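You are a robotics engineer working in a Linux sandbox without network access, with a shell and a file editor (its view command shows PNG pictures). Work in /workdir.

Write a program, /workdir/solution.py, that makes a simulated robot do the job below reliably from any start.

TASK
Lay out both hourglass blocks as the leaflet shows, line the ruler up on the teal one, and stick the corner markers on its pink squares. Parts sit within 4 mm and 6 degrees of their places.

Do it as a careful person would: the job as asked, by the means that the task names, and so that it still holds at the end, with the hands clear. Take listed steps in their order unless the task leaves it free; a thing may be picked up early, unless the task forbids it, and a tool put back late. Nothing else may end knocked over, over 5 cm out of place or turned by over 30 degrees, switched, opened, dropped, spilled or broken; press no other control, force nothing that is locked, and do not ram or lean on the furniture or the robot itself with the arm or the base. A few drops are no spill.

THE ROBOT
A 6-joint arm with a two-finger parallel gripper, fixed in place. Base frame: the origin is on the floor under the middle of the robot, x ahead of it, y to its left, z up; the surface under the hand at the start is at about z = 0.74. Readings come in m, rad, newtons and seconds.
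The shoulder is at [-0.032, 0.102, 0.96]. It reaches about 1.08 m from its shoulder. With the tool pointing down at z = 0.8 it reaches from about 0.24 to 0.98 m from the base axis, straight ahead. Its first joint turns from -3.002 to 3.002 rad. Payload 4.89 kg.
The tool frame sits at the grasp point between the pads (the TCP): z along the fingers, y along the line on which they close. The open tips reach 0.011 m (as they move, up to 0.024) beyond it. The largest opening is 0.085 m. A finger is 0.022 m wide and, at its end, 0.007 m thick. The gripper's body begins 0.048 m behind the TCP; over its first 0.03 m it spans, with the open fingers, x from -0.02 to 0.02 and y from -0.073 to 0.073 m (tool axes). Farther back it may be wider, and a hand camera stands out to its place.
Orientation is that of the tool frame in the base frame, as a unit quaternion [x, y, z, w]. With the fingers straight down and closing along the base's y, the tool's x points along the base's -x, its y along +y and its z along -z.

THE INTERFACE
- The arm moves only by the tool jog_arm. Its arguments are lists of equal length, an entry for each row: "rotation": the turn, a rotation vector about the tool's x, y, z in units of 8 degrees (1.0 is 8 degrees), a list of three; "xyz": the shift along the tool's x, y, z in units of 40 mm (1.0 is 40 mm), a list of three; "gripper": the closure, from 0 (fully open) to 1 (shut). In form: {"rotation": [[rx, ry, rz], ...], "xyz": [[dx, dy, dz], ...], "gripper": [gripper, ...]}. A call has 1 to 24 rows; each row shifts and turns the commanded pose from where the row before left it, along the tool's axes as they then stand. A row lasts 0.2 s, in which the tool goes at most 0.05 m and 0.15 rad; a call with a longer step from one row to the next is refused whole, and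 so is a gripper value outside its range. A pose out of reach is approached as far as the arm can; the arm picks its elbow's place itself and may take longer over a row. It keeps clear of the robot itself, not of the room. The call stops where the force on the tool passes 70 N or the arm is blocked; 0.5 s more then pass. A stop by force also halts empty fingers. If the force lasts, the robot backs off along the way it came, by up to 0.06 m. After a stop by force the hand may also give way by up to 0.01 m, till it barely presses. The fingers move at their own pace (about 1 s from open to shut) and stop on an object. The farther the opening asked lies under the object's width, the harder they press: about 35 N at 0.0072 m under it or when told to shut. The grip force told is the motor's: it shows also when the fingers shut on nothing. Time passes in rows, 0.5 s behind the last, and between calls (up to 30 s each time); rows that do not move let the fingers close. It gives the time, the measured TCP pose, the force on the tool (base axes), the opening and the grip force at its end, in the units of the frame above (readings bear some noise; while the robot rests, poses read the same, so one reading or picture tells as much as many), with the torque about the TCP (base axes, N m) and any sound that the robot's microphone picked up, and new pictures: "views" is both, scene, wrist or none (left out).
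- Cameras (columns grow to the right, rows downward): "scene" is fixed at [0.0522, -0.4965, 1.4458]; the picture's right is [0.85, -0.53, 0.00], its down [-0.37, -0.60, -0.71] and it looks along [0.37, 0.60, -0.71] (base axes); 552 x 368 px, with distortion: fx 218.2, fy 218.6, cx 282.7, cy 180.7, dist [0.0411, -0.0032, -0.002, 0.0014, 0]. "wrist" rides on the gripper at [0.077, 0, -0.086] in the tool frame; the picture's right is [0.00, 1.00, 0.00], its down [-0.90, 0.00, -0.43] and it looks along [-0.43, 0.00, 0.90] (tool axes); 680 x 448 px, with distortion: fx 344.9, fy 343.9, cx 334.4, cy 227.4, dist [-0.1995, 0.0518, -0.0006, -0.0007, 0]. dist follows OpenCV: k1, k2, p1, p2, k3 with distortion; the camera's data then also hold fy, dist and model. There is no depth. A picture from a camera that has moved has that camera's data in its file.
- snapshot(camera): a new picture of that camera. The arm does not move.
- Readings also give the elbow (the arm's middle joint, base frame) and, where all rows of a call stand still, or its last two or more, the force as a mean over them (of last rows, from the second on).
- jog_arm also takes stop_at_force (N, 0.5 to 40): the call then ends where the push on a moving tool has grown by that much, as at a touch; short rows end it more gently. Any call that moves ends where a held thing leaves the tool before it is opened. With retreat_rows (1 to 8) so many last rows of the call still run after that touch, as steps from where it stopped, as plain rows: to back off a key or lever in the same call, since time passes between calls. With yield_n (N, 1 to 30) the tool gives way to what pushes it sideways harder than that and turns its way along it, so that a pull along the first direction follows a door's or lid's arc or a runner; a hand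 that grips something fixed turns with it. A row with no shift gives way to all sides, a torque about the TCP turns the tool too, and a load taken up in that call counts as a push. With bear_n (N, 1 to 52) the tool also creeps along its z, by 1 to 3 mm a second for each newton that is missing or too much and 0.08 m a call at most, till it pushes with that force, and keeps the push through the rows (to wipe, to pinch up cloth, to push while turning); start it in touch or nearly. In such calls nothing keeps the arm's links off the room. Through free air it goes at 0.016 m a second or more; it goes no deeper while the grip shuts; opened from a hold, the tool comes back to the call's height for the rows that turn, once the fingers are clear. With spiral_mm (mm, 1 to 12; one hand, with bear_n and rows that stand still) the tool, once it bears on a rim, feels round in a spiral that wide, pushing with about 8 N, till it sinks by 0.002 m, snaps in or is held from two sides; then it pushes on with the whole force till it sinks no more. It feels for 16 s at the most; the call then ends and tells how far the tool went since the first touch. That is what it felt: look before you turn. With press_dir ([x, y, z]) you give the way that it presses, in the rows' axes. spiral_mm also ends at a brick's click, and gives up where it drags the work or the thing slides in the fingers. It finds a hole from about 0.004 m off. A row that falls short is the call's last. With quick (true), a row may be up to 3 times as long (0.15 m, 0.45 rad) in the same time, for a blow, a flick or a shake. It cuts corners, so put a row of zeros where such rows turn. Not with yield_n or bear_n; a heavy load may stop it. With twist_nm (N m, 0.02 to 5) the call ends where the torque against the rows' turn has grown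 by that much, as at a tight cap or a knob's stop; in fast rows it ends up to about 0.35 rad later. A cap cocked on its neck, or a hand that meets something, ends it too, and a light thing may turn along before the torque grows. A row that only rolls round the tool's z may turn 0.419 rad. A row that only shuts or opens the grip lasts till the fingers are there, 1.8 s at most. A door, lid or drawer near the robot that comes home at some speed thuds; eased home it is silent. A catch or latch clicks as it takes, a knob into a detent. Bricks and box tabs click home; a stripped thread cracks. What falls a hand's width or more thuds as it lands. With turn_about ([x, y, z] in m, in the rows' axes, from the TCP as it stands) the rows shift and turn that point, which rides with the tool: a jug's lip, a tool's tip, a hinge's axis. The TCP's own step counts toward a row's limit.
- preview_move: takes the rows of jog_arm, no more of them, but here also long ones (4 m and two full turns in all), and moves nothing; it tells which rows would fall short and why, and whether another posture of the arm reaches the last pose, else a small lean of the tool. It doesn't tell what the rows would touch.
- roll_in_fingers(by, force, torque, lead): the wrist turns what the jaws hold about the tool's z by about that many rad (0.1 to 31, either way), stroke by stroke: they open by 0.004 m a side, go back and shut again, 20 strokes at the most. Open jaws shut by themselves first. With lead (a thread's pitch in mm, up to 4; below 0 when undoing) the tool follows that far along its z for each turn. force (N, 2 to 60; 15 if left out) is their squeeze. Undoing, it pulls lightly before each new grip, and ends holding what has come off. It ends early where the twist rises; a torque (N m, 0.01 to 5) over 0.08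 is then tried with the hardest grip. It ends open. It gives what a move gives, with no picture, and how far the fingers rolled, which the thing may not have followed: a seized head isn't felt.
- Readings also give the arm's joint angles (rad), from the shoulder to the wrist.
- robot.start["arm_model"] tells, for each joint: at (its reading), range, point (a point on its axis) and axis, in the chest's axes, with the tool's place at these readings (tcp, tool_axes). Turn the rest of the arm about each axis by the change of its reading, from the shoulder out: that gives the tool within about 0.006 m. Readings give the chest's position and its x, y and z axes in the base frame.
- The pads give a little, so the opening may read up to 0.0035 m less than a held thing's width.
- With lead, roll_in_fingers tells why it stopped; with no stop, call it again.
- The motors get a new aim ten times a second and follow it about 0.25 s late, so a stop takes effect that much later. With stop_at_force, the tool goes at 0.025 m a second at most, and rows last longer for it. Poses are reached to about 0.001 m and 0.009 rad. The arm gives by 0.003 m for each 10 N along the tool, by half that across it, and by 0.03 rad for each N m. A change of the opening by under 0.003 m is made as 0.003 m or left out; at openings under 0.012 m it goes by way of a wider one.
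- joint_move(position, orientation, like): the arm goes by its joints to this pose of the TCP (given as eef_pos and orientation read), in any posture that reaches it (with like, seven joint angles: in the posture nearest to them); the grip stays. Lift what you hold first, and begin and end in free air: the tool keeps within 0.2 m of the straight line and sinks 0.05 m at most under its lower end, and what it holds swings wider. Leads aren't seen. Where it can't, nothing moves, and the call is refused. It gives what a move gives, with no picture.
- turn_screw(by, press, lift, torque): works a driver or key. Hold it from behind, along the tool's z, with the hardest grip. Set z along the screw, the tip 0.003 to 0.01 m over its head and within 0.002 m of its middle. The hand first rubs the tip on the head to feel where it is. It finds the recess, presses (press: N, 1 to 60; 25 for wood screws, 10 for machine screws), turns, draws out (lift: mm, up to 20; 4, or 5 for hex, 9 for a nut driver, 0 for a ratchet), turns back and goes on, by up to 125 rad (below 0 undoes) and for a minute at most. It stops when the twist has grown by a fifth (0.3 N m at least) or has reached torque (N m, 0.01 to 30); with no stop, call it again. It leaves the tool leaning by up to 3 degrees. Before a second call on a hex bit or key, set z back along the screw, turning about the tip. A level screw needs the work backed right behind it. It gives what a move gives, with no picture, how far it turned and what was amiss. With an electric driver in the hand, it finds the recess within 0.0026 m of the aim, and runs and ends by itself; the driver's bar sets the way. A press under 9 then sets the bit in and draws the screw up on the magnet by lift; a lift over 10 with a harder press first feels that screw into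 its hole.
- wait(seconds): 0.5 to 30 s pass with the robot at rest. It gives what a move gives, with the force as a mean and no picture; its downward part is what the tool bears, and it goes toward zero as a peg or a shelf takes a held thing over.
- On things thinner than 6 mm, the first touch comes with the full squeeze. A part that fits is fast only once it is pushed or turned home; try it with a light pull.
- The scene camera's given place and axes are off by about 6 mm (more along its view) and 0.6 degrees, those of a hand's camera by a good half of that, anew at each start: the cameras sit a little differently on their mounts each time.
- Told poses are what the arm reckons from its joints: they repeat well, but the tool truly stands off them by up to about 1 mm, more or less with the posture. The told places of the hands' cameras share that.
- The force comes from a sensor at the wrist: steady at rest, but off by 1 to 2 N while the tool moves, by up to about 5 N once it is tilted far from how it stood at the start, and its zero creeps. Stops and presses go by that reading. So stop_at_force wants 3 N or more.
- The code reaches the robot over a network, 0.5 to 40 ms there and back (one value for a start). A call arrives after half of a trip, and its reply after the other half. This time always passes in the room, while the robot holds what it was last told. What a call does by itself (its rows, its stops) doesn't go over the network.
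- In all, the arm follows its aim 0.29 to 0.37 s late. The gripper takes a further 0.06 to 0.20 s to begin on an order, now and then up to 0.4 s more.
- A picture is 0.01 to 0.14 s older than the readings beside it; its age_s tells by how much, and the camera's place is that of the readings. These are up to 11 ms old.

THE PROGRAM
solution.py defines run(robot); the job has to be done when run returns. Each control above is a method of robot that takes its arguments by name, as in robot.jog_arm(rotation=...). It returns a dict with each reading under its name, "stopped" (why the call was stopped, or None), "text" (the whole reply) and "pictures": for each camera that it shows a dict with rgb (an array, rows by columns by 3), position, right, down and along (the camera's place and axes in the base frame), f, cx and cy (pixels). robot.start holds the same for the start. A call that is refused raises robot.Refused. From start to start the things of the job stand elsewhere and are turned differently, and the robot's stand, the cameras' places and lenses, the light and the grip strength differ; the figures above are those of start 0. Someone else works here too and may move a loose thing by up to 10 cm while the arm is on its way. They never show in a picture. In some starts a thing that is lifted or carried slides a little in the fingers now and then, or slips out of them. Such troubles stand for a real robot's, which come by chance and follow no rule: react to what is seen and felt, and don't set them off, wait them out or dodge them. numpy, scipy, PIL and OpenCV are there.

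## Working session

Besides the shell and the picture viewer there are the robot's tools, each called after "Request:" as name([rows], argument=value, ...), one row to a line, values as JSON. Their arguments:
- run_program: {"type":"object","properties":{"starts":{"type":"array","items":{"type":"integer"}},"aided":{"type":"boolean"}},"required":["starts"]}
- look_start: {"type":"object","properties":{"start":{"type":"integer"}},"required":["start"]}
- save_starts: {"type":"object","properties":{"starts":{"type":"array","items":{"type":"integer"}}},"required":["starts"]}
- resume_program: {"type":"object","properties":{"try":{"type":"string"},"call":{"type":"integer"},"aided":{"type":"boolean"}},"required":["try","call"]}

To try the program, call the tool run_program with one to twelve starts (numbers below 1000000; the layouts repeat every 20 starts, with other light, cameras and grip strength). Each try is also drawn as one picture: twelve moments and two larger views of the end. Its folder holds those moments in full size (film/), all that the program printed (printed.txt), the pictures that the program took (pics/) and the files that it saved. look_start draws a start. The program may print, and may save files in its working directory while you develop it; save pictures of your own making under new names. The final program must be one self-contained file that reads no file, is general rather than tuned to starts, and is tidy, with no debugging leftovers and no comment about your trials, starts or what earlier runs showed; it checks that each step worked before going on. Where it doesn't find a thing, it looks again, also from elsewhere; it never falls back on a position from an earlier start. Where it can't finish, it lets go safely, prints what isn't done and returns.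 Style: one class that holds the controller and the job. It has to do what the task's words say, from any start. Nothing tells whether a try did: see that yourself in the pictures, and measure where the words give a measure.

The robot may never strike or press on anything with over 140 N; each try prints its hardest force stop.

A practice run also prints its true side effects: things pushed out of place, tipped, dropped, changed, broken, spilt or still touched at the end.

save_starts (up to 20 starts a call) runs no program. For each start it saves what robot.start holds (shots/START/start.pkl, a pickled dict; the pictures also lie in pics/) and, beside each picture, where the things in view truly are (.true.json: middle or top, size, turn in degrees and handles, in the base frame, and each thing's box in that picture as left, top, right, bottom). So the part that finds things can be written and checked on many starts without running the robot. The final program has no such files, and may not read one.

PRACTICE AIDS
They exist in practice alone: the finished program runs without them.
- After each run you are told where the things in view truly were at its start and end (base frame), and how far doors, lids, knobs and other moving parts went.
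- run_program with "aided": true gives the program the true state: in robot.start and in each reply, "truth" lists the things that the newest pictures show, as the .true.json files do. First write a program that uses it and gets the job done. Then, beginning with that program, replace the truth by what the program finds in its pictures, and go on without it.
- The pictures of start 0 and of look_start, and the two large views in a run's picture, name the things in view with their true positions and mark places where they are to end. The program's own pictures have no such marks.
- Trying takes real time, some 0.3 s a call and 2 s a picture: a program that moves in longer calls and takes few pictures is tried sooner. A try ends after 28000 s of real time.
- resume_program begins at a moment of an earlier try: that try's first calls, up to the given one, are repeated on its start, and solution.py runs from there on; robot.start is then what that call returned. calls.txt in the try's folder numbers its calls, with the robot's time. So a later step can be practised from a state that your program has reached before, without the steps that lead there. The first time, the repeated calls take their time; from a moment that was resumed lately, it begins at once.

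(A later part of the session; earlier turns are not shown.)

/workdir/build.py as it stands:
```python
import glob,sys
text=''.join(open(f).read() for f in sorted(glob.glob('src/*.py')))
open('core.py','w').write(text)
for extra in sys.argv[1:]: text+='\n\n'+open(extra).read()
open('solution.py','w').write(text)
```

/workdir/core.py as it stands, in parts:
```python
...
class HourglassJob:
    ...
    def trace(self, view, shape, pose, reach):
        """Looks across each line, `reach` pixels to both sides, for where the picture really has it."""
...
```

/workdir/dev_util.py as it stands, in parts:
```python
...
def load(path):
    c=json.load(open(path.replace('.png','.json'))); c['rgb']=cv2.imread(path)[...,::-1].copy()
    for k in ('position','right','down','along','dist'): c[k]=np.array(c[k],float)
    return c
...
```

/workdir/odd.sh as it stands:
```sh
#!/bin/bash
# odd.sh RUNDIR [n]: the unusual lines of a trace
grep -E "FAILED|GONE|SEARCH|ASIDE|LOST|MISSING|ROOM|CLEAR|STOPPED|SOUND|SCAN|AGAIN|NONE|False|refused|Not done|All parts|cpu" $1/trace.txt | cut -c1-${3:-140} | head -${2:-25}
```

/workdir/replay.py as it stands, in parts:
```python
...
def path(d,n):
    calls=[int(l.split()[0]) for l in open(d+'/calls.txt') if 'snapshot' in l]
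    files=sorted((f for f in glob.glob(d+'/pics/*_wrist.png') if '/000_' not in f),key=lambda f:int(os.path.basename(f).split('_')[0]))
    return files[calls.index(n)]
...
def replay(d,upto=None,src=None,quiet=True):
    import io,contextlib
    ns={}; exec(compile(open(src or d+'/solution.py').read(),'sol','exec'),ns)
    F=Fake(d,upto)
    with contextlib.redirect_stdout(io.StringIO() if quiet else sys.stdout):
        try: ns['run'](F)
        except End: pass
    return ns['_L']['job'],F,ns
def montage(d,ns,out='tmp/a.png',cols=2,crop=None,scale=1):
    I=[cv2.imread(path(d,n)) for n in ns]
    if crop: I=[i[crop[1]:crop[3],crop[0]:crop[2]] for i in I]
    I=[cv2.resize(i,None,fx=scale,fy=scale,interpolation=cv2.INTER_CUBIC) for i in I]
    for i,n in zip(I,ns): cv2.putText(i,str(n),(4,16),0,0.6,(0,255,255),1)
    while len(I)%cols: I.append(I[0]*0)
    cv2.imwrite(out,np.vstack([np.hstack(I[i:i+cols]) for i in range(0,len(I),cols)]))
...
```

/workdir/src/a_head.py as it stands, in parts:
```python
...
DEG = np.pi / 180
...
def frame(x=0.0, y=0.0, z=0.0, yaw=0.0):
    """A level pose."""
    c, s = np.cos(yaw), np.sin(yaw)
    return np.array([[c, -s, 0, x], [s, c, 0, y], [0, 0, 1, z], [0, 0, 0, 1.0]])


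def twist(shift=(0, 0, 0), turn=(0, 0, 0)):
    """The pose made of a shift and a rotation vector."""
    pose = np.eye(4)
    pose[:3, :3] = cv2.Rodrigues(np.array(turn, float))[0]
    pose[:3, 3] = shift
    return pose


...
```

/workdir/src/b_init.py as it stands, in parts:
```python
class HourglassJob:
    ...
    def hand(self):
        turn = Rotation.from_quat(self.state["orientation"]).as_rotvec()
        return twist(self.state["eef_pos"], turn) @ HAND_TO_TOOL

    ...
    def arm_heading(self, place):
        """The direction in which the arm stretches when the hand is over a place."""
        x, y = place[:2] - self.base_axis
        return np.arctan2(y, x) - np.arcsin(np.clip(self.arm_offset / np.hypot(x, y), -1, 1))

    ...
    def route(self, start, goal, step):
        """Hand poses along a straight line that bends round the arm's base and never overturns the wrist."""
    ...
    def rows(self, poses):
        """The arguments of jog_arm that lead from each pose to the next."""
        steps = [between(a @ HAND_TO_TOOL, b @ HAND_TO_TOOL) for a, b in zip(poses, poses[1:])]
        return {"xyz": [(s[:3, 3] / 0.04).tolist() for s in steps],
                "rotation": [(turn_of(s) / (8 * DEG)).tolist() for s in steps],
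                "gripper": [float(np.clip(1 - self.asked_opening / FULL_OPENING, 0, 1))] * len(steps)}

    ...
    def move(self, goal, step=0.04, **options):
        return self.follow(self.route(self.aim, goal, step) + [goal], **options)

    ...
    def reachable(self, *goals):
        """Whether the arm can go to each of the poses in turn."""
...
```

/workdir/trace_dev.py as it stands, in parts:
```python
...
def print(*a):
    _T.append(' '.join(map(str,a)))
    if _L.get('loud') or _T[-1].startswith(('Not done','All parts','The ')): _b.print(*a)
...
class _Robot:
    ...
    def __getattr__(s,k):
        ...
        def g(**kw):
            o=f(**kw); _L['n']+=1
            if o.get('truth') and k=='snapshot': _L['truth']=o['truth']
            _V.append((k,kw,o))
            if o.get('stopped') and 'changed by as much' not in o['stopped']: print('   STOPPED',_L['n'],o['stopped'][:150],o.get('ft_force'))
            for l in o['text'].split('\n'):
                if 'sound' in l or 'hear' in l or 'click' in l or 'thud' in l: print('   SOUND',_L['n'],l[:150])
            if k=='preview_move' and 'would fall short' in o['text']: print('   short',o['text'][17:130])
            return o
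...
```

Request:
run_program(starts=[1,6,7,15], aided=true)

```text
start 1: the program ran to its end; ended at 1511 s after 1242 calls; force stops 1, the hardest at 314 N; side effects: none; picture: runs/012_start1/film.png
truly, at the start (base frame, m): gridded layout board middle [0.498, 0.254, 0.756], turned -46.0 degrees; white triangle patch middle [0.354, 0.441, 0.752], turned 59.0 degrees; navy triangle patch middle [0.176, 0.406, 0.752], turned -136.0 degrees; white triangle patch middle [0.678, -0.131, 0.752], turned -44.0 degrees; navy triangle patch middle [0.308, 0.237, 0.752], turned -58.0 degrees; teal triangle patch middle [0.292, 0.495, 0.752], turned 44.0 degrees; white triangle patch middle [0.558, -0.042, 0.752], turned -125.0 degrees; teal triangle patch middle [0.241, 0.339, 0.752], turned -136.0 degrees; white triangle patch middle [0.387, 0.099, 0.752], turned 114.0 degrees; knobbed square ruler middle [0.778, -0.016, 0.761], turned -44.0 degrees; white corner marker middle [0.216, 0.237, 0.751], turned -176.0 degrees; white corner marker middle [0.079, 0.427, 0.752], turned 131.0 degrees; hourglass blocks leaflet middle [0.645, 0.461, 0.873], turned -54.0 degrees; brown project board middle [0.459, 0.216, 0.744], turned -46.0 degrees
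truly, at the end (base frame, m): gridded layout board middle [0.499, 0.255, 0.756], turned -46.0 degrees; white triangle patch middle [0.571, 0.198, 0.764], turned -135.0 degrees; navy triangle patch middle [0.463, 0.309, 0.764], turned -136.0 degrees; white triangle patch middle [0.531, 0.24, 0.764], turned 45.0 degrees; navy triangle patch middle [0.423, 0.352, 0.764], turned 44.0 degrees; teal triangle patch middle [0.572, 0.24, 0.764], turned -46.0 degrees; white triangle patch middle [0.422, 0.309, 0.764], turned 135.0 degrees; teal triangle patch middle [0.53, 0.198, 0.764], turned 135.0 degrees; white triangle patch middle [0.464, 0.351, 0.764], turned -45.0 degrees; knobbed square ruler middle [0.551, 0.192, 0.781], turned -46.0 degrees; white corner marker middle [0.208, 0.233, 0.744], turned -148.0 degrees; white corner marker middle [0.55, 0.124, 0.775], turned 44.0 degrees; white corner marker middle [0.631, 0.206, 0.775], turned -136.0 degrees; brown project board middle [0.459, 0.216, 0.744], turned -46.0 degrees; hourglass blocks leaflet middle [0.645, 0.461, 0.873], turned -54.0 degrees
Not done: corner marker 3.

start 6: the program ran to its end; ended at 1217 s after 989 calls; force stops 0; side effects: none; picture: runs/012_start6/film.png
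truly, at the start (base frame, m): gridded layout board middle [0.573, 0.18, 0.756], turned -45.0 degrees; white triangle patch middle [0.43, 0.352, 0.752], turned 45.0 degrees; navy triangle patch middle [0.231, 0.459, 0.749], turned -140.0 degrees; white triangle patch middle [0.765, -0.166, 0.752], turned -43.0 degrees; navy triangle patch middle [0.43, 0.112, 0.752], turned -50.0 degrees; teal triangle patch middle [0.364, 0.418, 0.752], turned 45.0 degrees; white triangle patch middle [0.635, -0.079, 0.752], turned -135.0 degrees; teal triangle patch middle [0.29, 0.155, 0.75], turned 14.0 degrees; white triangle patch middle [0.523, -0.038, 0.752], turned 90.0 degrees; knobbed square ruler middle [0.846, 0.002, 0.761], turned 136.0 degrees; white corner marker middle [0.351, 0.536, 0.752], turned 124.0 degrees; white corner marker middle [0.166, 0.376, 0.749], turned 134.0 degrees; white corner marker middle [0.238, 0.225, 0.752], turned -52.0 degrees; brown project board middle [0.535, 0.141, 0.744], turned -45.0 degrees
truly, at the end (base frame, m): gridded layout board middle [0.574, 0.181, 0.756], turned -45.0 degrees; white triangle patch middle [0.647, 0.126, 0.764], turned -135.0 degrees; navy triangle patch middle [0.538, 0.236, 0.764], turned -135.0 degrees; white triangle patch middle [0.538, 0.277, 0.764], turned -45.0 degrees; navy triangle patch middle [0.496, 0.276, 0.764], turned 45.0 degrees; teal triangle patch middle [0.647, 0.167, 0.764], turned -45.0 degrees; white triangle patch middle [0.497, 0.235, 0.764], turned 135.0 degrees; teal triangle patch middle [0.606, 0.125, 0.764], turned 135.0 degrees; white triangle patch middle [0.606, 0.167, 0.764], turned 45.0 degrees; knobbed square ruler middle [0.627, 0.119, 0.781], turned -45.0 degrees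; white corner marker middle [0.546, 0.132, 0.775], turned 45.0 degrees; white corner marker middle [0.628, 0.052, 0.775], turned -45.0 degrees; white corner marker middle [0.708, 0.132, 0.775], turned -45.0 degrees; brown project board middle [0.535, 0.142, 0.744], turned -45.0 degrees; hourglass blocks leaflet middle [0.718, 0.36, 0.873], turned -49.0 degrees
All parts are in their places.

start 7: the program ran to its end; ended at 521 s after 426 calls; force stops 0; side effects: none; picture: runs/012_start7/film.png
truly, at the start (base frame, m): gridded layout board middle [0.538, 0.357, 0.756], turned -45.0 degrees; white triangle patch middle [0.394, 0.529, 0.752], turned 45.0 degrees; navy triangle patch middle [0.195, 0.487, 0.752], turned 57.0 degrees; white triangle patch middle [0.754, -0.031, 0.751], turned -33.0 degrees; navy triangle patch middle [0.373, 0.289, 0.752], turned 171.0 degrees; teal triangle patch middle [0.333, 0.571, 0.752], turned 45.0 degrees; white triangle patch middle [0.629, -0.051, 0.749], turned -43.0 degrees; teal triangle patch middle [0.28, 0.439, 0.752], turned -135.0 degrees; white triangle patch middle [0.474, 0.168, 0.752], turned -49.0 degrees; knobbed square ruler middle [0.844, 0.145, 0.761], turned -10.0 degrees; white corner marker middle [0.282, 0.671, 0.752], turned -149.0 degrees; white corner marker middle [0.325, 0.371, 0.752], turned -20.0 degrees; white corner marker middle [0.379, 0.667, 0.75], turned -152.0 degrees; brown project board middle [0.499, 0.318, 0.744], turned -45.0 degrees; hourglass blocks leaflet middle [0.724, 0.532, 0.873], turned -51.0 degrees
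truly, at the end (base frame, m): gridded layout board middle [0.538, 0.358, 0.756], turned -45.0 degrees; white triangle patch middle [0.461, 0.413, 0.764], turned 135.0 degrees; navy triangle patch middle [0.461, 0.454, 0.764], turned 45.0 degrees; white triangle patch middle [0.612, 0.302, 0.764], turned -135.0 degrees; navy triangle patch middle [0.502, 0.412, 0.764], turned -135.0 degrees; teal triangle patch middle [0.612, 0.344, 0.764], turned -45.0 degrees; white triangle patch middle [0.502, 0.454, 0.764], turned -45.0 degrees; teal triangle patch middle [0.57, 0.303, 0.764], turned 135.0 degrees; white triangle patch middle [0.57, 0.344, 0.764], turned 45.0 degrees; knobbed square ruler middle [0.591, 0.296, 0.781], turned -45.0 degrees; white corner marker middle [0.591, 0.228, 0.775], turned -134.0 degrees; white corner marker middle [0.51, 0.309, 0.775], turned -44.0 degrees; white corner marker middle [0.671, 0.31, 0.775], turned -134.0 degrees; brown project board middle [0.499, 0.318, 0.744], turned -45.0 degrees; hourglass blocks leaflet middle [0.724, 0.532, 0.873], turned -51.0 degrees
All parts are in their places.

start 15: the program ran to its end; ended at 536 s after 424 calls; force stops 0; side effects: none; picture: runs/012_start15/film.png
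truly, at the start (base frame, m): gridded layout board middle [0.624, 0.341, 0.756], turned -44.0 degrees; white triangle patch middle [0.478, 0.512, 0.752], turned 46.0 degrees; navy triangle patch middle [0.29, 0.538, 0.752], turned 134.0 degrees; white triangle patch middle [0.739, -0.029, 0.752], turned 144.0 degrees; navy triangle patch middle [0.492, 0.231, 0.752], turned 52.0 degrees; teal triangle patch middle [0.362, 0.63, 0.752], turned -22.0 degrees; white triangle patch middle [0.776, 0.172, 0.752], turned -130.0 degrees; teal triangle patch middle [0.334, 0.385, 0.752], turned -112.0 degrees; white triangle patch middle [0.603, 0.149, 0.752], turned -58.0 degrees; knobbed square ruler middle [0.931, 0.133, 0.761], turned 131.0 degrees; white corner marker middle [0.436, 0.673, 0.75], turned -16.0 degrees; white corner marker middle [0.479, 0.629, 0.75], turned 74.0 degrees; white corner marker middle [0.195, 0.501, 0.752], turned 124.0 degrees
truly, at the end (base frame, m): gridded layout board middle [0.624, 0.342, 0.756], turned -44.0 degrees; white triangle patch middle [0.698, 0.288, 0.764], turned -134.0 degrees; navy triangle patch middle [0.587, 0.396, 0.764], turned -135.0 degrees; white triangle patch middle [0.656, 0.329, 0.764], turned 46.0 degrees; navy triangle patch middle [0.545, 0.437, 0.764], turned 46.0 degrees; teal triangle patch middle [0.657, 0.287, 0.764], turned 136.0 degrees; white triangle patch middle [0.546, 0.395, 0.764], turned 135.0 degrees; teal triangle patch middle [0.698, 0.329, 0.764], turned -44.0 degrees; white triangle patch middle [0.587, 0.438, 0.764], turned -44.0 degrees; knobbed square ruler middle [0.677, 0.28, 0.781], turned -44.0 degrees; white corner marker middle [0.758, 0.294, 0.775], turned 45.0 degrees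; white corner marker middle [0.678, 0.212, 0.775], turned 135.0 degrees; white corner marker middle [0.596, 0.292, 0.775], turned 135.0 degrees; brown project board middle [0.585, 0.302, 0.744], turned -44.0 degrees; hourglass blocks leaflet middle [0.83, 0.477, 0.873], turned -42.0 degrees
All parts are in their places.
```

```bash
cd /workdir; grep -n -E "STOPPED" runs/012_start1/trace.txt | cut -c1-220; grep -B8 -A4 -m1 "STOPPED.*force" runs/012_start1/trace.txt | cut -c1-170; echo; ./odd.sh runs/012_start1 400 110 | grep -v SCAN | head -40
```

```text
91:   STOPPED 408 stopped in row 8: the force on the tool passed its limit at 314 N (the readings are from after the stop); the commanded pose is now the measured one [-0.7, -0.4, -0.3]
   short  row 3, 4, 5, 6, 7 (row 3: the arm would meet the robot's body; short by 0.014 m and 0.384 rad; another posture o
 505 #395 slide True [13.   5.1]
 505 #395 make_room ROOM
 505 #395 pick FAILED (231.1 244.4 748.3 y8.1 t0.0) w 0.0
 508 #401 sight white marker (215.6 237.3 745.5 y9.9 t25.5)
   short  row 6, 7 (row 6: the arm would meet the robot's body; short by 0.011 m and 0.087 rad; no clear posture reaches t
   short  row 5, 6 (row 5: the arm would meet the robot's body; short by 0.019 m and 0.279 rad; another posture of the arm
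   short  row 5, 6, 7 (row 5: the arm would meet the robot's body; short by 0.014 m and 0.349 rad; another posture of the 
   STOPPED 408 stopped in row 8: the force on the tool passed its limit at 314 N (the readings are from after the stop); the commanded pose is now the measured one [-0.7,
 522 #411 slide True [26.  -0.5]
 522 #411 make_room ROOM
 522 #411 pick FAILED (241.6 236.8 748.3 y9.9 t0.0) w 0.0
 526 #417 sight white marker GONE

 213 #163 make_room ROOM
 213 #163 pick FAILED (668.4 -106.0 748.3 y-44.5 t0.0) w 0.0
 216 #169 sight white patch GONE
 505 #395 make_room ROOM
 505 #395 pick FAILED (231.1 244.4 748.3 y8.1 t0.0) w 0.0
   STOPPED 408 stopped in row 8: the force on the tool passed its limit at 314 N (the readings are from after 
 522 #411 make_room ROOM
 522 #411 pick FAILED (241.6 236.8 748.3 y9.9 t0.0) w 0.0
 526 #417 sight white marker GONE
 535 #426 sight white marker GONE
 599 #480 sight white marker GONE
 608 #489 sight white marker GONE
 686 #552 sight white marker GONE
 695 #561 sight white marker GONE
 776 #627 sight white marker GONE
 776 #627 clear_away CLEAR
 852 #690 sight white marker GONE
 932 #753 sight teal patch GONE
 932 #753 clear_away CLEAR
1012 #819 sight teal patch GONE
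1012 #819 clear_away CLEAR
1086 #882 sight teal patch GONE
1086 #882 clear_away CLEAR
1155 #939 sight white marker GONE
1236 #1008 sight white marker GONE
1328 #1082 make_room ROOM
1328 #1082 pick FAILED (238.0 235.1 748.3 y20.2 t0.0) w 0.0
1332 #1088 sight white marker GONE
1342 #1097 sight white marker GONE
1419 #1166 sight white marker GONE
1502 #1235 sight white marker GONE
Not done: corner marker 3.
cpu 408 s, pictures 353
```

```bash
cd /workdir; ./odd.sh runs/012_start6 400 110 | grep -v SCAN | head -24; for s in 7 15; do ./odd.sh runs/012_start$s 400 110 | grep -v SCAN | head; done
```

```text
  40 #31 pick FAILED (430.4 112.6 747.0 y-50.5 t0.0) w 71.3
  44 #37 sight navy patch GONE
 354 #287 slide FAILED [37.  15.2]
 354 #287 make_room ROOM
 354 #287 pick FAILED (290.8 156.7 745.6 y14.1 t11.9) w 0.0
 363 #299 slide FAILED [37.  15.2]
 363 #299 make_room ROOM
 363 #299 pick FAILED (290.7 156.2 745.7 y13.9 t10.9) w 0.0
 430 #355 slide FAILED [37.  15.2]
 430 #355 make_room ROOM
 430 #355 pick FAILED (290.8 156.8 745.2 y14.2 t11.9) w 0.0
 495 #407 slide FAILED [37.  15.2]
 495 #407 make_room ROOM
 495 #407 pick FAILED (290.6 156.3 746.2 y14.0 t11.3) w 0.0
 562 #459 slide FAILED [37.  15.2]
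 562 #459 make_room ROOM
 562 #459 pick FAILED (290.8 156.5 745.4 y14.1 t12.1) w 0.0
 636 #522 pick FAILED (290.8 156.3 745.8 y13.9 t10.9) w 71.3
 704 #578 slide FAILED [37.  15.2]
 704 #578 make_room ROOM
 704 #578 pick FAILED (290.6 156.4 745.6 y14.1 t11.9) w 0.0
 776 #637 slide FAILED [37.  15.2]
 776 #637 make_room ROOM
 776 #637 pick FAILED (290.8 156.3 745.7 y13.9 t10.7) w 0.0
 329 #263 pick FAILED (279.4 439.3 748.3 y-134.5 t0.0) w 70.8
 332 #269 sight teal patch GONE
 435 #350 set_aside ASIDE
All parts are in their places.
cpu 17 s, pictures 89
All parts are in their places.
cpu 18 s, pictures 84
```

```bash
cd /workdir; python3 - <<'E'
from replay import *
import pickle
np.set_printoptions(suppress=True,precision=3)
def show(d,a,b):
    st,log=pickle.load(open(d+'/log.pkl','rb'))
    for n in range(a,b+1):
        k,kw,o=log[n-1]
        if k=='jog_arm': print(n,len(kw['xyz']),{x:kw[x] for x in kw if x not in('xyz','rotation','gripper')},'sum',np.sum(kw['xyz'],0)*40,o['eef_pos'],o['orientation'],o['ft_force'],o['joint angles'],str(o['stopped'])[:60]); 
        if k=='jog_arm':
            for l in o['text'].split('\n'):
                if not l.split(':')[0] in('time','eef_pos','orientation','ft_force','wrist_torque','grip_width','finger_force','joint angles','elbow','chest position','chest axes','mean force'): print('      >',l[:300])
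show('runs/012_start1',406,410); print()
show('runs/012_start6',284,287)
montage('runs/012_start1',(398,401,414,417),crop=(140,0,540,330),cols=4,scale=0.85)
E
```

```text
406 7 {} sum [ 62.995 -29.448  33.517] [0.2168, 0.2409, 0.7946] [-0.252, 0.968, -0.001, -0.001] [-0.2, 0.5, 0.2] [0.511, -0.063, 0.0, 2.723, 2.658, 1.573, 0.002] None
      > joints allow a turn about the tool's z of: [2.967, -2.967]
407 10 {'stop_at_force': 3} sum [ 0.     0.    17.232] [0.2169, 0.2411, 0.7827] [-0.252, 0.968, -0.001, -0.001] [0.0, 0.5, -0.2] [0.511, 0.002, 0.0, 2.733, 2.733, 1.573, 0.002] stopped in row 9: the force on the tool changed by as much a
      > joints allow a turn about the tool's z of: [2.967, -2.967]
      > stopped in row 9: the force on the tool changed by as much as was asked; the commanded pose now lies on the row's line, as far along as the tool got
408 17 {'bear_n': 4} sum [-22.458 -13.101  -0.036] [0.2233, 0.2411, 0.7819] [-0.251, 0.968, -0.002, -0.004] [-0.7, -0.4, -0.3] [0.499, 0.014, 0.0, 2.723, 2.728, 1.573, -0.009] stopped in row 8: the force on the tool passed its limit at 
      > joints allow a turn about the tool's z of: [2.967, -2.967]
      > stops so far: 1, the hardest at 314 N
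      > stopped in row 8: the force on the tool passed its limit at 314 N (the readings are from after the stop); the commanded pose is now the measured one
409 11 {'bear_n': 4} sum [-16.885  -9.955  -0.129] [0.2413, 0.2397, 0.7789] [-0.252, 0.968, -0.001, -0.001] [-0.7, 0.2, -0.3] [0.463, 0.054, 0.0, 2.704, 2.754, 1.573, -0.047] None
      > joints allow a turn about the tool's z of: [2.967, -2.967]
      > stops so far: 1, the hardest at 314 N
410 2 {'bear_n': 4} sum [-1.83   0.01  -0.016] [0.2422, 0.2404, 0.7767] [-0.252, 0.968, -0.001, -0.001] [-0.2, 0.0, -0.4] [0.464, 0.066, 0.0, 2.702, 2.766, 1.573, -0.045] None
      > joints allow a turn about the tool's z of: [2.967, -2.967]
      > stops so far: 1, the hardest at 314 N

285 6 {} sum [ 9.107 54.494 51.959] [0.3172, 0.1828, 0.8008] [-0.089, 0.996, 0.002, 0.001] [0.0, -0.2, 1.0] [0.178, -0.014, 0.0, 2.648, 2.634, 1.567, -0.002] None
      > joints allow a turn about the tool's z of: [2.967, -2.967]
286 11 {'stop_at_force': 3} sum [ 0.     0.    19.657] [0.3174, 0.1825, 0.7809] [-0.089, 0.996, 0.002, 0.001] [-0.4, -0.2, 0.1] [0.175, 0.075, 0.0, 2.665, 2.744, 1.567, -0.003] None
      > joints allow a turn about the tool's z of: [2.967, -2.967]
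287 4 {} sum [  0.   0. -20.] [0.3171, 0.1822, 0.8011] [-0.089, 0.996, 0.002, 0.001] [-0.2, -0.1, 0.2] [0.175, -0.016, 0.0, 2.648, 2.634, 1.567, -0.003] None
      > joints allow a turn about the tool's z of: [2.967, -2.967]
```

View /workdir/tmp/a.png

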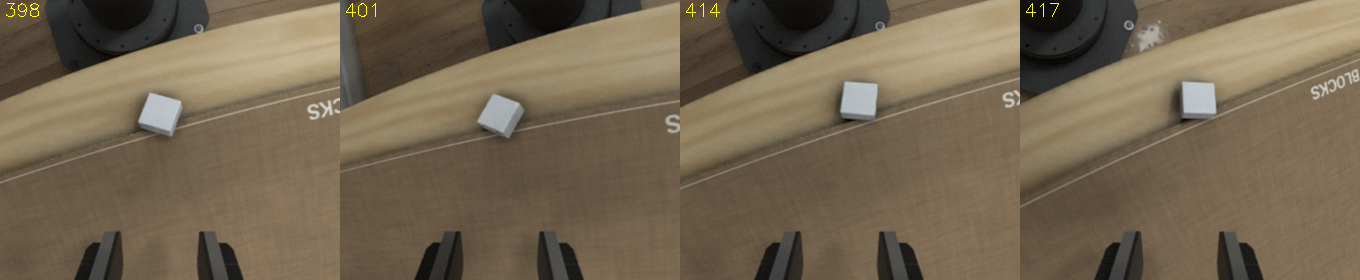

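```bash
cd /workdir; cat > exp3.py <<'E'
def _main(s):
    global print
    import builtins; P=builtins.print
    s.mat=frame(0.5,0.25,0.748,-45*DEG); s.board=frame(0.5,0.25,0.76,-45*DEG)
    for bearing in (55,):
      for turn in (0,90,-90,160):
        for z in (0.766,0.776):
            row=[]
            for lean,side in ((-10,0),(0,0),(10,0),(20,0),(30,0),(0,20),(0,-20)):
                lo,hi=0.2,0.42
                for _ in range(5):
                    r=(lo+hi)/2; p=np.array([*(s.base_axis+r*np.array([np.cos(bearing*DEG),np.sin(bearing*DEG)])),z])
                    g=frame(*p,bearing*DEG)@twist(turn=(side*DEG,-lean*DEG,0))@frame(yaw=s.arm_heading(p)-bearing*DEG+turn*DEG)
                    if s.reachable(frame(z=0.08)@g,g): hi=r
                    else: lo=r
                row.append('%d/%d:%.0f'%(lean,side,hi*1000))
            P(bearing,turn,z,' '.join(row))
    p=np.array([*(s.base_axis+0.3*np.array([np.cos(1),np.sin(1)])),0.86]); g=frame(*p,s.arm_heading(p)); s.move(g)
    for g2 in (g@frame(x=-0.15),frame(1.2,0.2,0.9,0)):
        ps=s.route(s.aim,g2,0.04)[:24]; s.state=s.robot.jog_arm(**s.rows([s.aim,*ps])); P('asked',ps[-1][:3,3]*1000,'got',s.hand()[:3,3]*1000,s.state['stopped'],s.state['text'].split('\n')[-1][:300])
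        h=s.hand(); s.state=s.robot.jog_arm(**s.rows([h,frame(z=0.03)@h,frame(z=0.03)@h])); P('up 30:',(s.hand()[:3,3]-h[:3,3])*1000,s.state['text'].split('\n')[-1][:200])
        s.aim=s.hand(); s.move(g); P((s.hand()[:3,3]-g[:3,3])*1000); s.aim=s.hand()
E
python3 build.py trace_dev.py exp3.py; python3 - <<'E'
from replay import *
np.set_printoptions(suppress=True,precision=1)
d='runs/012_start1'
print(''.join([l[:230] for l in open(d+'/trace.txt') if any(('#%d '%n) in l for n in range(145,175))]))
calls=[int(l.split()[0]) for l in open(d+'/calls.txt') if 'snapshot' in l]
n=max(c for c in calls if c<=160); J,F,ns=replay(d,n); globals().update({k:v for k,v in ns.items() if k[0]!='_' and k!='print'})
print(ns['_loose'](J))
montage(d,(n,423,426,480),crop=(140,0,540,330),cols=4,scale=0.85)
E
```

```text
 194 #147 slide True [17.5 17.2]
 196 #150 inspect 0:-0.2,1.1,-0.1 1:-0.2,0.2,0.2 2:0.2,-0.6,-0.4 3:0.3,-0.3,0.4 B(497.8 254.5 760.3 y-46.1 t0.0)
 201 #156 sight white patch (677.9 -130.2 746.9 y-44.5 t3.7)
 213 #163 slide True [-9.5 24.2]
 213 #163 make_room ROOM
 213 #163 pick FAILED (668.4 -106.0 748.3 y-44.5 t0.0) w 0.0
 216 #169 sight white patch GONE
 220 #172 scan SCAN w-p[-233,26,-1] t-p[-240,-127,-1] w-m[-184,-214,0] p-r[390,14,0] w-p[357,83,-11] t-p[-316,19,-1] w-m[-410,43,0] w-m[-417,-183,0] w-p[400,-137,2]

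w-p[-233,26,-1] t-p[-240,-127,-1] w-m[-184,-214,0] p-r[389,13,0] w-p[378,-127,0] w-p[357,83,-11] t-p[-316,19,-1] w-m[-410,43,0] w-m[-417,-183,0]
```

Request:
run_program(starts=[1], aided=true)

```text
start 1: the program ran to its end; ended at 19 s after 287 calls; force stops 0; side effects: none; picture: runs/013_start1/film.png
truly, at the start (base frame, m): gridded layout board middle [0.498, 0.254, 0.756], turned -46.0 degrees; white triangle patch middle [0.354, 0.441, 0.752], turned 59.0 degrees; navy triangle patch middle [0.176, 0.406, 0.752], turned -136.0 degrees; white triangle patch middle [0.678, -0.131, 0.752], turned -44.0 degrees; navy triangle patch middle [0.308, 0.237, 0.752], turned -58.0 degrees; teal triangle patch middle [0.292, 0.495, 0.752], turned 44.0 degrees; white triangle patch middle [0.558, -0.042, 0.752], turned -125.0 degrees; teal triangle patch middle [0.241, 0.339, 0.752], turned -136.0 degrees; white triangle patch middle [0.387, 0.099, 0.752], turned 114.0 degrees; knobbed square ruler middle [0.778, -0.016, 0.761], turned -44.0 degrees; white corner marker middle [0.216, 0.237, 0.751], turned -176.0 degrees; white corner marker middle [0.079, 0.427, 0.752], turned 131.0 degrees; hourglass blocks leaflet middle [0.645, 0.461, 0.873], turned -54.0 degrees; brown project board middle [0.459, 0.216, 0.744], turned -46.0 degrees
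truly, at the end (base frame, m): gridded layout board middle [0.498, 0.254, 0.756], turned -46.0 degrees; white triangle patch middle [0.354, 0.441, 0.752], turned 59.0 degrees; navy triangle patch middle [0.176, 0.406, 0.752], turned -136.0 degrees; white triangle patch middle [0.678, -0.131, 0.752], turned -44.0 degrees; navy triangle patch middle [0.308, 0.237, 0.752], turned -58.0 degrees; teal triangle patch middle [0.292, 0.495, 0.752], turned 44.0 degrees; white triangle patch middle [0.558, -0.042, 0.752], turned -125.0 degrees; teal triangle patch middle [0.241, 0.339, 0.752], turned -136.0 degrees; white triangle patch middle [0.387, 0.099, 0.752], turned 114.0 degrees; knobbed square ruler middle [0.778, -0.016, 0.761], turned -44.0 degrees; white corner marker middle [0.216, 0.237, 0.751], turned -176.0 degrees; white corner marker middle [0.079, 0.427, 0.752], turned 131.0 degrees; white corner marker middle [0.243, 0.578, 0.752], turned -128.0 degrees; brown project board middle [0.459, 0.216, 0.744], turned -46.0 degrees
55 0 0.766 -10/0:234 0/0:276 10/0:324 20/0:365 30/0:399 0/20:262 0/-20:269
55 0 0.776 -10/0:228 0/0:276 10/0:324 20/0:365 30/0:399 0/20:255 0/-20:269
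55 90 0.766 -10/0:234 0/0:276 10/0:324 20/0:365 30/0:399 0/20:262 0/-20:269
55 90 0.776 -10/0:228 0/0:276 10/0:324 20/0:365 30/0:399 0/20:255 0/-20:269
55 -90 0.766 -10/0:234 0/0:276 10/0:324 20/0:365 30/0:399 0/20:262 0/-20:269
55 -90 0.776 -10/0:228 0/0:276 10/0:324 20/0:365 30/0:399 0/20:255 0/-20:269
55 160 0.766 -10/0:234 0/0:276 10/0:324 20/0:365 30/0:399 0/20:289 0/-20:269
55 160 0.776 -10/0:228 0/0:276 10/0:324 20/0:365 30/0:399 0/20:289 0/-20:269
asked [ 93.2 175.7 860. ] got [174.5 224.2 859.1] None chest axes: [[1.0, 0.0, 0.0], [0.0, 1.0, 0.0], [0.0, 0.0, 1.0]]
up 30: [ 0.  -0.1  1. ] chest axes: [[1.0, 0.0, 0.0], [0.0, 1.0, 0.0], [0.0, 0.0, 1.0]]
[ 0.8 -0.   0.5]
asked [1160.9  202.1  898.4] got [944.1 212.9 888.8] None chest axes: [[1.0, 0.0, 0.0], [0.0, 1.0, 0.0], [0.0, 0.0, 1.0]]
up 30: [-0.8 -0.7 11.4] chest axes: [[1.0, 0.0, 0.0], [0.0, 1.0, 0.0], [0.0, 0.0, 1.0]]
[-0.6  0.6 -0.7]
```

View /workdir/tmp/a.png

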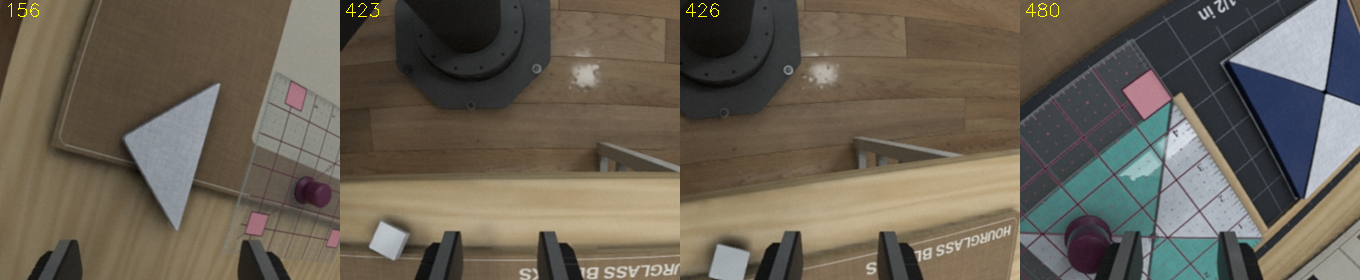

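```bash
cd /workdir && python3 build.py trace_dev.py && wc -l src/*.py && cat src/a_head.py src/b_init.py
```

```text
  148 src/a_head.py
  148 src/b_init.py
  369 src/c_vision.py
  197 src/d_world.py
  221 src/e_hand.py
  208 src/f_job.py
 1291 total
"""Lays out two hourglass blocks, lines the ruler up on the teal one and sticks on its corner markers.

Poses are 4x4 matrices in the base frame unless their name says otherwise. The layout board's frame
lies in the middle of its top, x to the right and y toward the back fence. A part's frame lies in the
middle of its underside; a patch's apex points along its -y. The hand's frame is the tool's, turned
upright: z points away from the fingers and x away from the camera.
"""
from itertools import product
from types import SimpleNamespace

import cv2
import numpy as np
from scipy.spatial.transform import Rotation

MM = 0.001
DEG = np.pi / 180
UP = np.array([0.0, 0.0, 1.0])
HAND_TO_TOOL = np.diag([-1.0, 1.0, -1.0, 1.0])

# The kit.
INCH = 25.4 * MM
BLOCK = 4.5 * INCH
BLOCK_CENTRES = ((-92.85 * MM, 12.85 * MM), (62.15 * MM, 12.85 * MM))
BOARD = np.array([(-165, -90), (165, -90), (165, 90), (-165, 90)]) * MM
BOARD_THICKNESS = 12 * MM
MAT_THICKNESS = 8 * MM
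DESK_HEIGHT = 0.74
FENCES = np.array([(-157.7, 70.4, 161.4, 77.6), (-157.7, -44.2, -150.5, 70.4),
                   (-2.7, -44.2, 4.6, 70.4)]) * MM
FENCE_HEIGHT = 4 * MM
PATCH_CORNERS = np.array([(-55.9, 27.5), (0.0, -28.4), (55.9, 27.5)]) * MM
PATCH_FROM_CENTRE = 29.15 * MM
RULER_HALF = 3 * INCH
PINK_SQUARES = np.array([(48.1, 66.2), (48.1, -48.1), (-66.2, -48.1)]) * MM
PINK_HALF = 10 * MM
KNOB = np.array([8.8, -8.8]) * MM
KNOB_TOP = 27 * MM
MARKER_HALF = 9.4 * MM
THICKNESS = {"patch": 8 * MM, "marker": 9 * MM, "ruler": 3 * MM}
OUTLINE = {"patch": PATCH_CORNERS,
           "marker": np.array([(-1, -1), (1, -1), (1, 1), (-1, 1)]) * MARKER_HALF,
           "ruler": np.array([(-1, -1), (1, -1), (1, 1), (-1, 1)]) * RULER_HALF}
GRIP_WIDTH = {"patch": 55 * MM, "marker": 19 * MM, "ruler": 22 * MM}
MAT = np.array([-0.42, -0.21, 0.42, 0.10])
LEAFLET_HALF = 0.27

# The leaflet's order: each block's colours, and for each side its outward turn and how far from its
# place a patch is set down so that the fingers have room. From there it is slid home.
BLOCK_COLOURS = (("navy", "white", "navy", "white"), ("white", "teal", "white", "teal"))
SIDES = (("left", 90 * DEG, (13 * MM, -4 * MM)), ("back", 0.0, (18 * MM, -13 * MM)),
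         ("right", -90 * DEG, (14 * MM, -12 * MM)), ("front", 180 * DEG, (0.0, -25 * MM)))

# How near its place a part is brought, and how near it has to be in the end.
GOOD = {"patch": (2.0 * MM, 2.5 * DEG), "ruler": (1.8 * MM, 1.0 * DEG), "marker": (1.8 * MM, 3.5 * DEG)}
ALLOWED = (3.2 * MM, 4.5 * DEG)
SLIDING = (45 * MM, 2.5 * DEG)

# How far a fit may shift and turn a part that lies anyhow, and one that lies flat at a known height.
ANY_WAY = (0.005, 0.005, 0.005, 0.15, 0.15, 0.1)
FLAT = (0.005, 0.005, 0, 0, 0, 0.1)

# The hand: how far the fingertips reach beyond the TCP at each opening, and where the camera rides.
FULL_OPENING = 85 * MM
TIP_REACH = np.array([(0, 23.9), (21, 24.1), (34, 23.1), (51, 20.9), (59, 19), (68, 17), (85, 11)]) * MM
FINGER_HALF_WIDTH = 11 * MM
FINGER_THICKNESS = 8 * MM
CAMERA_PLACE = np.array([-0.077, 0.0, 0.086])
CAMERA_ALONG = np.array([0.43, 0.0, -0.903])
WRIST_LIMIT = 162 * DEG
MOST_LEAN = 20 * DEG


def frame(x=0.0, y=0.0, z=0.0, yaw=0.0):
    """A level pose."""
    c, s = np.cos(yaw), np.sin(yaw)
    return np.array([[c, -s, 0, x], [s, c, 0, y], [0, 0, 1, z], [0, 0, 0, 1.0]])


def twist(shift=(0, 0, 0), turn=(0, 0, 0)):
    """The pose made of a shift and a rotation vector."""
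    pose = np.eye(4)
    pose[:3, :3] = cv2.Rodrigues(np.array(turn, float))[0]
    pose[:3, 3] = shift
    return pose


def between(start, end):
    """The pose `end` as seen from `start`."""
    return np.linalg.solve(start, end)


def transform(pose, points):
    return np.asarray(points, float) @ pose[:3, :3].T + pose[:3, 3]


def turn_of(pose):
    return Rotation.from_matrix(pose[:3, :3]).as_rotvec()


def yaw_of(pose):
    return np.arctan2(pose[1, 0] - pose[0, 1], pose[0, 0] + pose[1, 1])


def tilt_of(pose):
    return np.arccos(min(1.0, abs(pose[2, 2])))


def levelled(pose):
    return frame(*pose[:3, 3], yaw_of(pose))


def distance(first, second):
    """The level distance between two poses."""
    return np.linalg.norm(first[:2, 3] - second[:2, 3])


def wrap(angle, period=2 * np.pi):
    return (angle + period / 2) % period - period / 2


def rectangle(x0, y0, x1, y1):
    return np.array([(x0, y0), (x1, y0), (x1, y1), (x0, y1)])


def square(half, x=0.0, y=0.0):
    return rectangle(x - half, y - half, x + half, y + half)


def at_height(outline, *heights):
    """The corners of an outline at each of the heights."""
    return np.array([(x, y, z) for z in heights for x, y in outline])


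def shared(first, second):
    """The corners of the area that two convex sets of points share, seen from above."""
    hulls = [cv2.convexHull((points[:, :2] / MM).astype(np.float32)) for points in (first, second)]
    area, corners = cv2.intersectConvexConvex(*hulls)
    return corners.reshape(-1, 2) * MM if area > 0.5 else np.empty((0, 2))


def overlap(first, second):
    return len(shared(first, second)) > 0


def tip_reach(opening):
    return np.interp(opening, *TIP_REACH.T)


class HourglassJob:
    """The controller and the job."""

    def __init__(self, robot):
        self.robot = robot
        self.state = robot.start
        self.aim = self.hand()
        self.asked_opening = FULL_OPENING
        self.mount = np.eye(4)
        self.shapes = self.kit_shapes()
        self.steps = self.leaflet_steps()
        self.board = None
        self.mat = None
        self.parts = []
        self.held = None
        self.failures = []
        self.unsearched = []
        self.base_axis = np.add(self.state["chest position"], robot.start["arm_model"]["point"][0])[:2]
        x, y = self.aim[:2, 3] - self.base_axis
        self.arm_offset = np.hypot(x, y) * np.sin(np.arctan2(y, x) - self.state["joint angles"][0])

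    # ------------------------------------------------------------------ the arm

    def hand(self):
        turn = Rotation.from_quat(self.state["orientation"]).as_rotvec()
        return twist(self.state["eef_pos"], turn) @ HAND_TO_TOOL

    def opening(self):
        return self.state["grip_width"]

    def arm_heading(self, place):
        """The direction in which the arm stretches when the hand is over a place."""
        x, y = place[:2] - self.base_axis
        return np.arctan2(y, x) - np.arcsin(np.clip(self.arm_offset / np.hypot(x, y), -1, 1))

    def wrist_turn(self, hand):
        return wrap(yaw_of(hand) - self.arm_heading(hand[:3, 3]))

    def route(self, start, goal, step):
        """Hand poses along a straight line that bends round the arm's base and never overturns the wrist."""
        ends = np.array([start[:3, 3], goal[:3, 3]])
        nearest = min(0.32, *np.linalg.norm(ends[:, :2] - self.base_axis, axis=1))
        turns = [self.wrist_turn(start), self.wrist_turn(goal)]
        leans = np.array([turn_of(between(levelled(pose), pose)) for pose in (start, goal)])

        def pose_at(share):
            place = ends[0] + share * (ends[1] - ends[0])
            outward = place[:2] - self.base_axis
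            place[:2] = self.base_axis + outward * max(1.0, nearest / np.linalg.norm(outward))
            yaw = self.arm_heading(place) + turns[0] + share * (turns[1] - turns[0])
            return frame(*place, yaw) @ twist(turn=leans[0] + share * (leans[1] - leans[0]))

        count = 1
        while True:
            poses = [pose_at(share) for share in np.linspace(0, 1, count + 1)]
            steps = [between(a, b) for a, b in zip(poses, poses[1:])]
            excess = max(max(np.linalg.norm(s[:3, 3]) / step, np.linalg.norm(turn_of(s)) / 0.13) for s in steps)
            if excess <= 1:
                return poses[1:]
            count = int(np.ceil(count * excess))

    def rows(self, poses):
        """The arguments of jog_arm that lead from each pose to the next."""
        steps = [between(a @ HAND_TO_TOOL, b @ HAND_TO_TOOL) for a, b in zip(poses, poses[1:])]
        return {"xyz": [(s[:3, 3] / 0.04).tolist() for s in steps],
                "rotation": [(turn_of(s) / (8 * DEG)).tolist() for s in steps],
                "gripper": [float(np.clip(1 - self.asked_opening / FULL_OPENING, 0, 1))] * len(steps)}

    def follow(self, poses, **options):
        """Moves the hand through the poses; tells whether it went all the way."""
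        for first in range(0, len(poses), 24):
            leg = poses[first:first + 24]
            self.state = self.robot.jog_arm(**self.rows([self.aim, *leg]), **options)
            self.aim = leg[-1]
            if self.state["stopped"] or np.linalg.norm(between(self.aim, self.hand())[:3, 3]) > 10 * MM:
                self.aim = self.hand()
                return False
        return True

    def move(self, goal, step=0.04, **options):
        return self.follow(self.route(self.aim, goal, step) + [goal], **options)

    def move_exactly(self, goal, step=0.04):
        """Moves, then takes out what the joints' stickiness has left over."""
        if not self.move(goal, step):
            return False
        for _ in range(3):
            error = between(goal, self.hand())
            if np.linalg.norm(error[:3, 3]) < 0.7 * MM and np.linalg.norm(turn_of(error)) < 0.6 * DEG:
                break
            self.aim = self.hand()
            self.move(goal)
        return True

    def set_opening(self, opening):
        self.asked_opening = min(opening, FULL_OPENING)
        self.follow([self.aim])

    def travel(self, goal, height):
        """Goes to a pose by way of a height at which the fingers clear everything."""
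        if distance(self.aim, goal) < 0.02 and abs(wrap(yaw_of(goal) - yaw_of(self.aim))) < 10 * DEG:
            return self.move(goal)
        stops = [self.aim, *(frame(z=max(0.0, height - pose[2, 3])) @ pose for pose in (self.aim, goal)), goal]
        poses = [pose for a, b in zip(stops, stops[1:]) if not np.allclose(a, b) for pose in self.route(a, b, 0.04)]
        return self.follow(poses + [goal])

    def reachable(self, *goals):
        """Whether the arm can go to each of the poses in turn."""
        poses = [self.aim]
        for goal in goals:
            route = self.route(poses[-1], goal, 0.1)
            poses += route[::-(len(route) // 8 + 1)][::-1]
        try:
            return "would fall short" not in self.robot.preview_move(**self.rows(poses))["text"]
        except self.robot.Refused:
            return False

    def clear_of_leaflet(self, hand):
        """Whether the hand keeps out of the space behind the mat in which the leaflet leans."""
        corners = np.vstack([at_height(rectangle(-0.02, -0.05, 0.02, 0.05), -0.02),
                             at_height(rectangle(-0.105, -0.025, 0.06, 0.025), 0.075),
                             at_height(rectangle(-0.02, -0.07, 0.02, 0.07), 0.05),
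                             at_height(square(0.05), 0.25)])
        x, y, z = transform(between(self.mat, hand), corners).T
        return not np.any((abs(x) < LEAFLET_HALF) & (z < 0.28) & (y > 0.112 + 0.53 * z))

    def travel_height(self):
        """The hand's height at which whatever it carries clears everything on the desk."""
        return max(self.board[2, 3] + 0.02, *(corners[:, 2].max() for corners in self.obstacles())) + 0.048

    @staticmethod
    def looking_at(place, yaw, gap, pitch=0.0, roll=0.0):
        """The hand's pose from which the camera sees a place, `gap` away, clear of the fingers."""
        hand = frame(yaw=yaw) @ twist(turn=(0, pitch, 0)) @ twist(turn=(roll, 0, 0))
        sight = transform(twist(turn=(0, 10 * DEG, 0)), CAMERA_ALONG)
        return twist(place - transform(hand, CAMERA_PLACE + gap * sight)) @ hand

    def look(self):
        return self.view_of(self.robot.snapshot(camera="wrist")["pictures"]["wrist"])

    def look_at(self, place, yaw, gap, rolls=(0.0,)):
        """A picture of a place from as nearly straight above as the arm can manage, or rolled to one side."""
        for pitch, roll in product(np.array([10, 0, -10, -20, -30]) * DEG, rolls):
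            pose = self.looking_at(place, yaw, gap, pitch, roll)
            if self.clear_of_leaflet(pose) and self.reachable(pose):
                self.travel(pose, self.travel_height())
                break
        return self.look()
```

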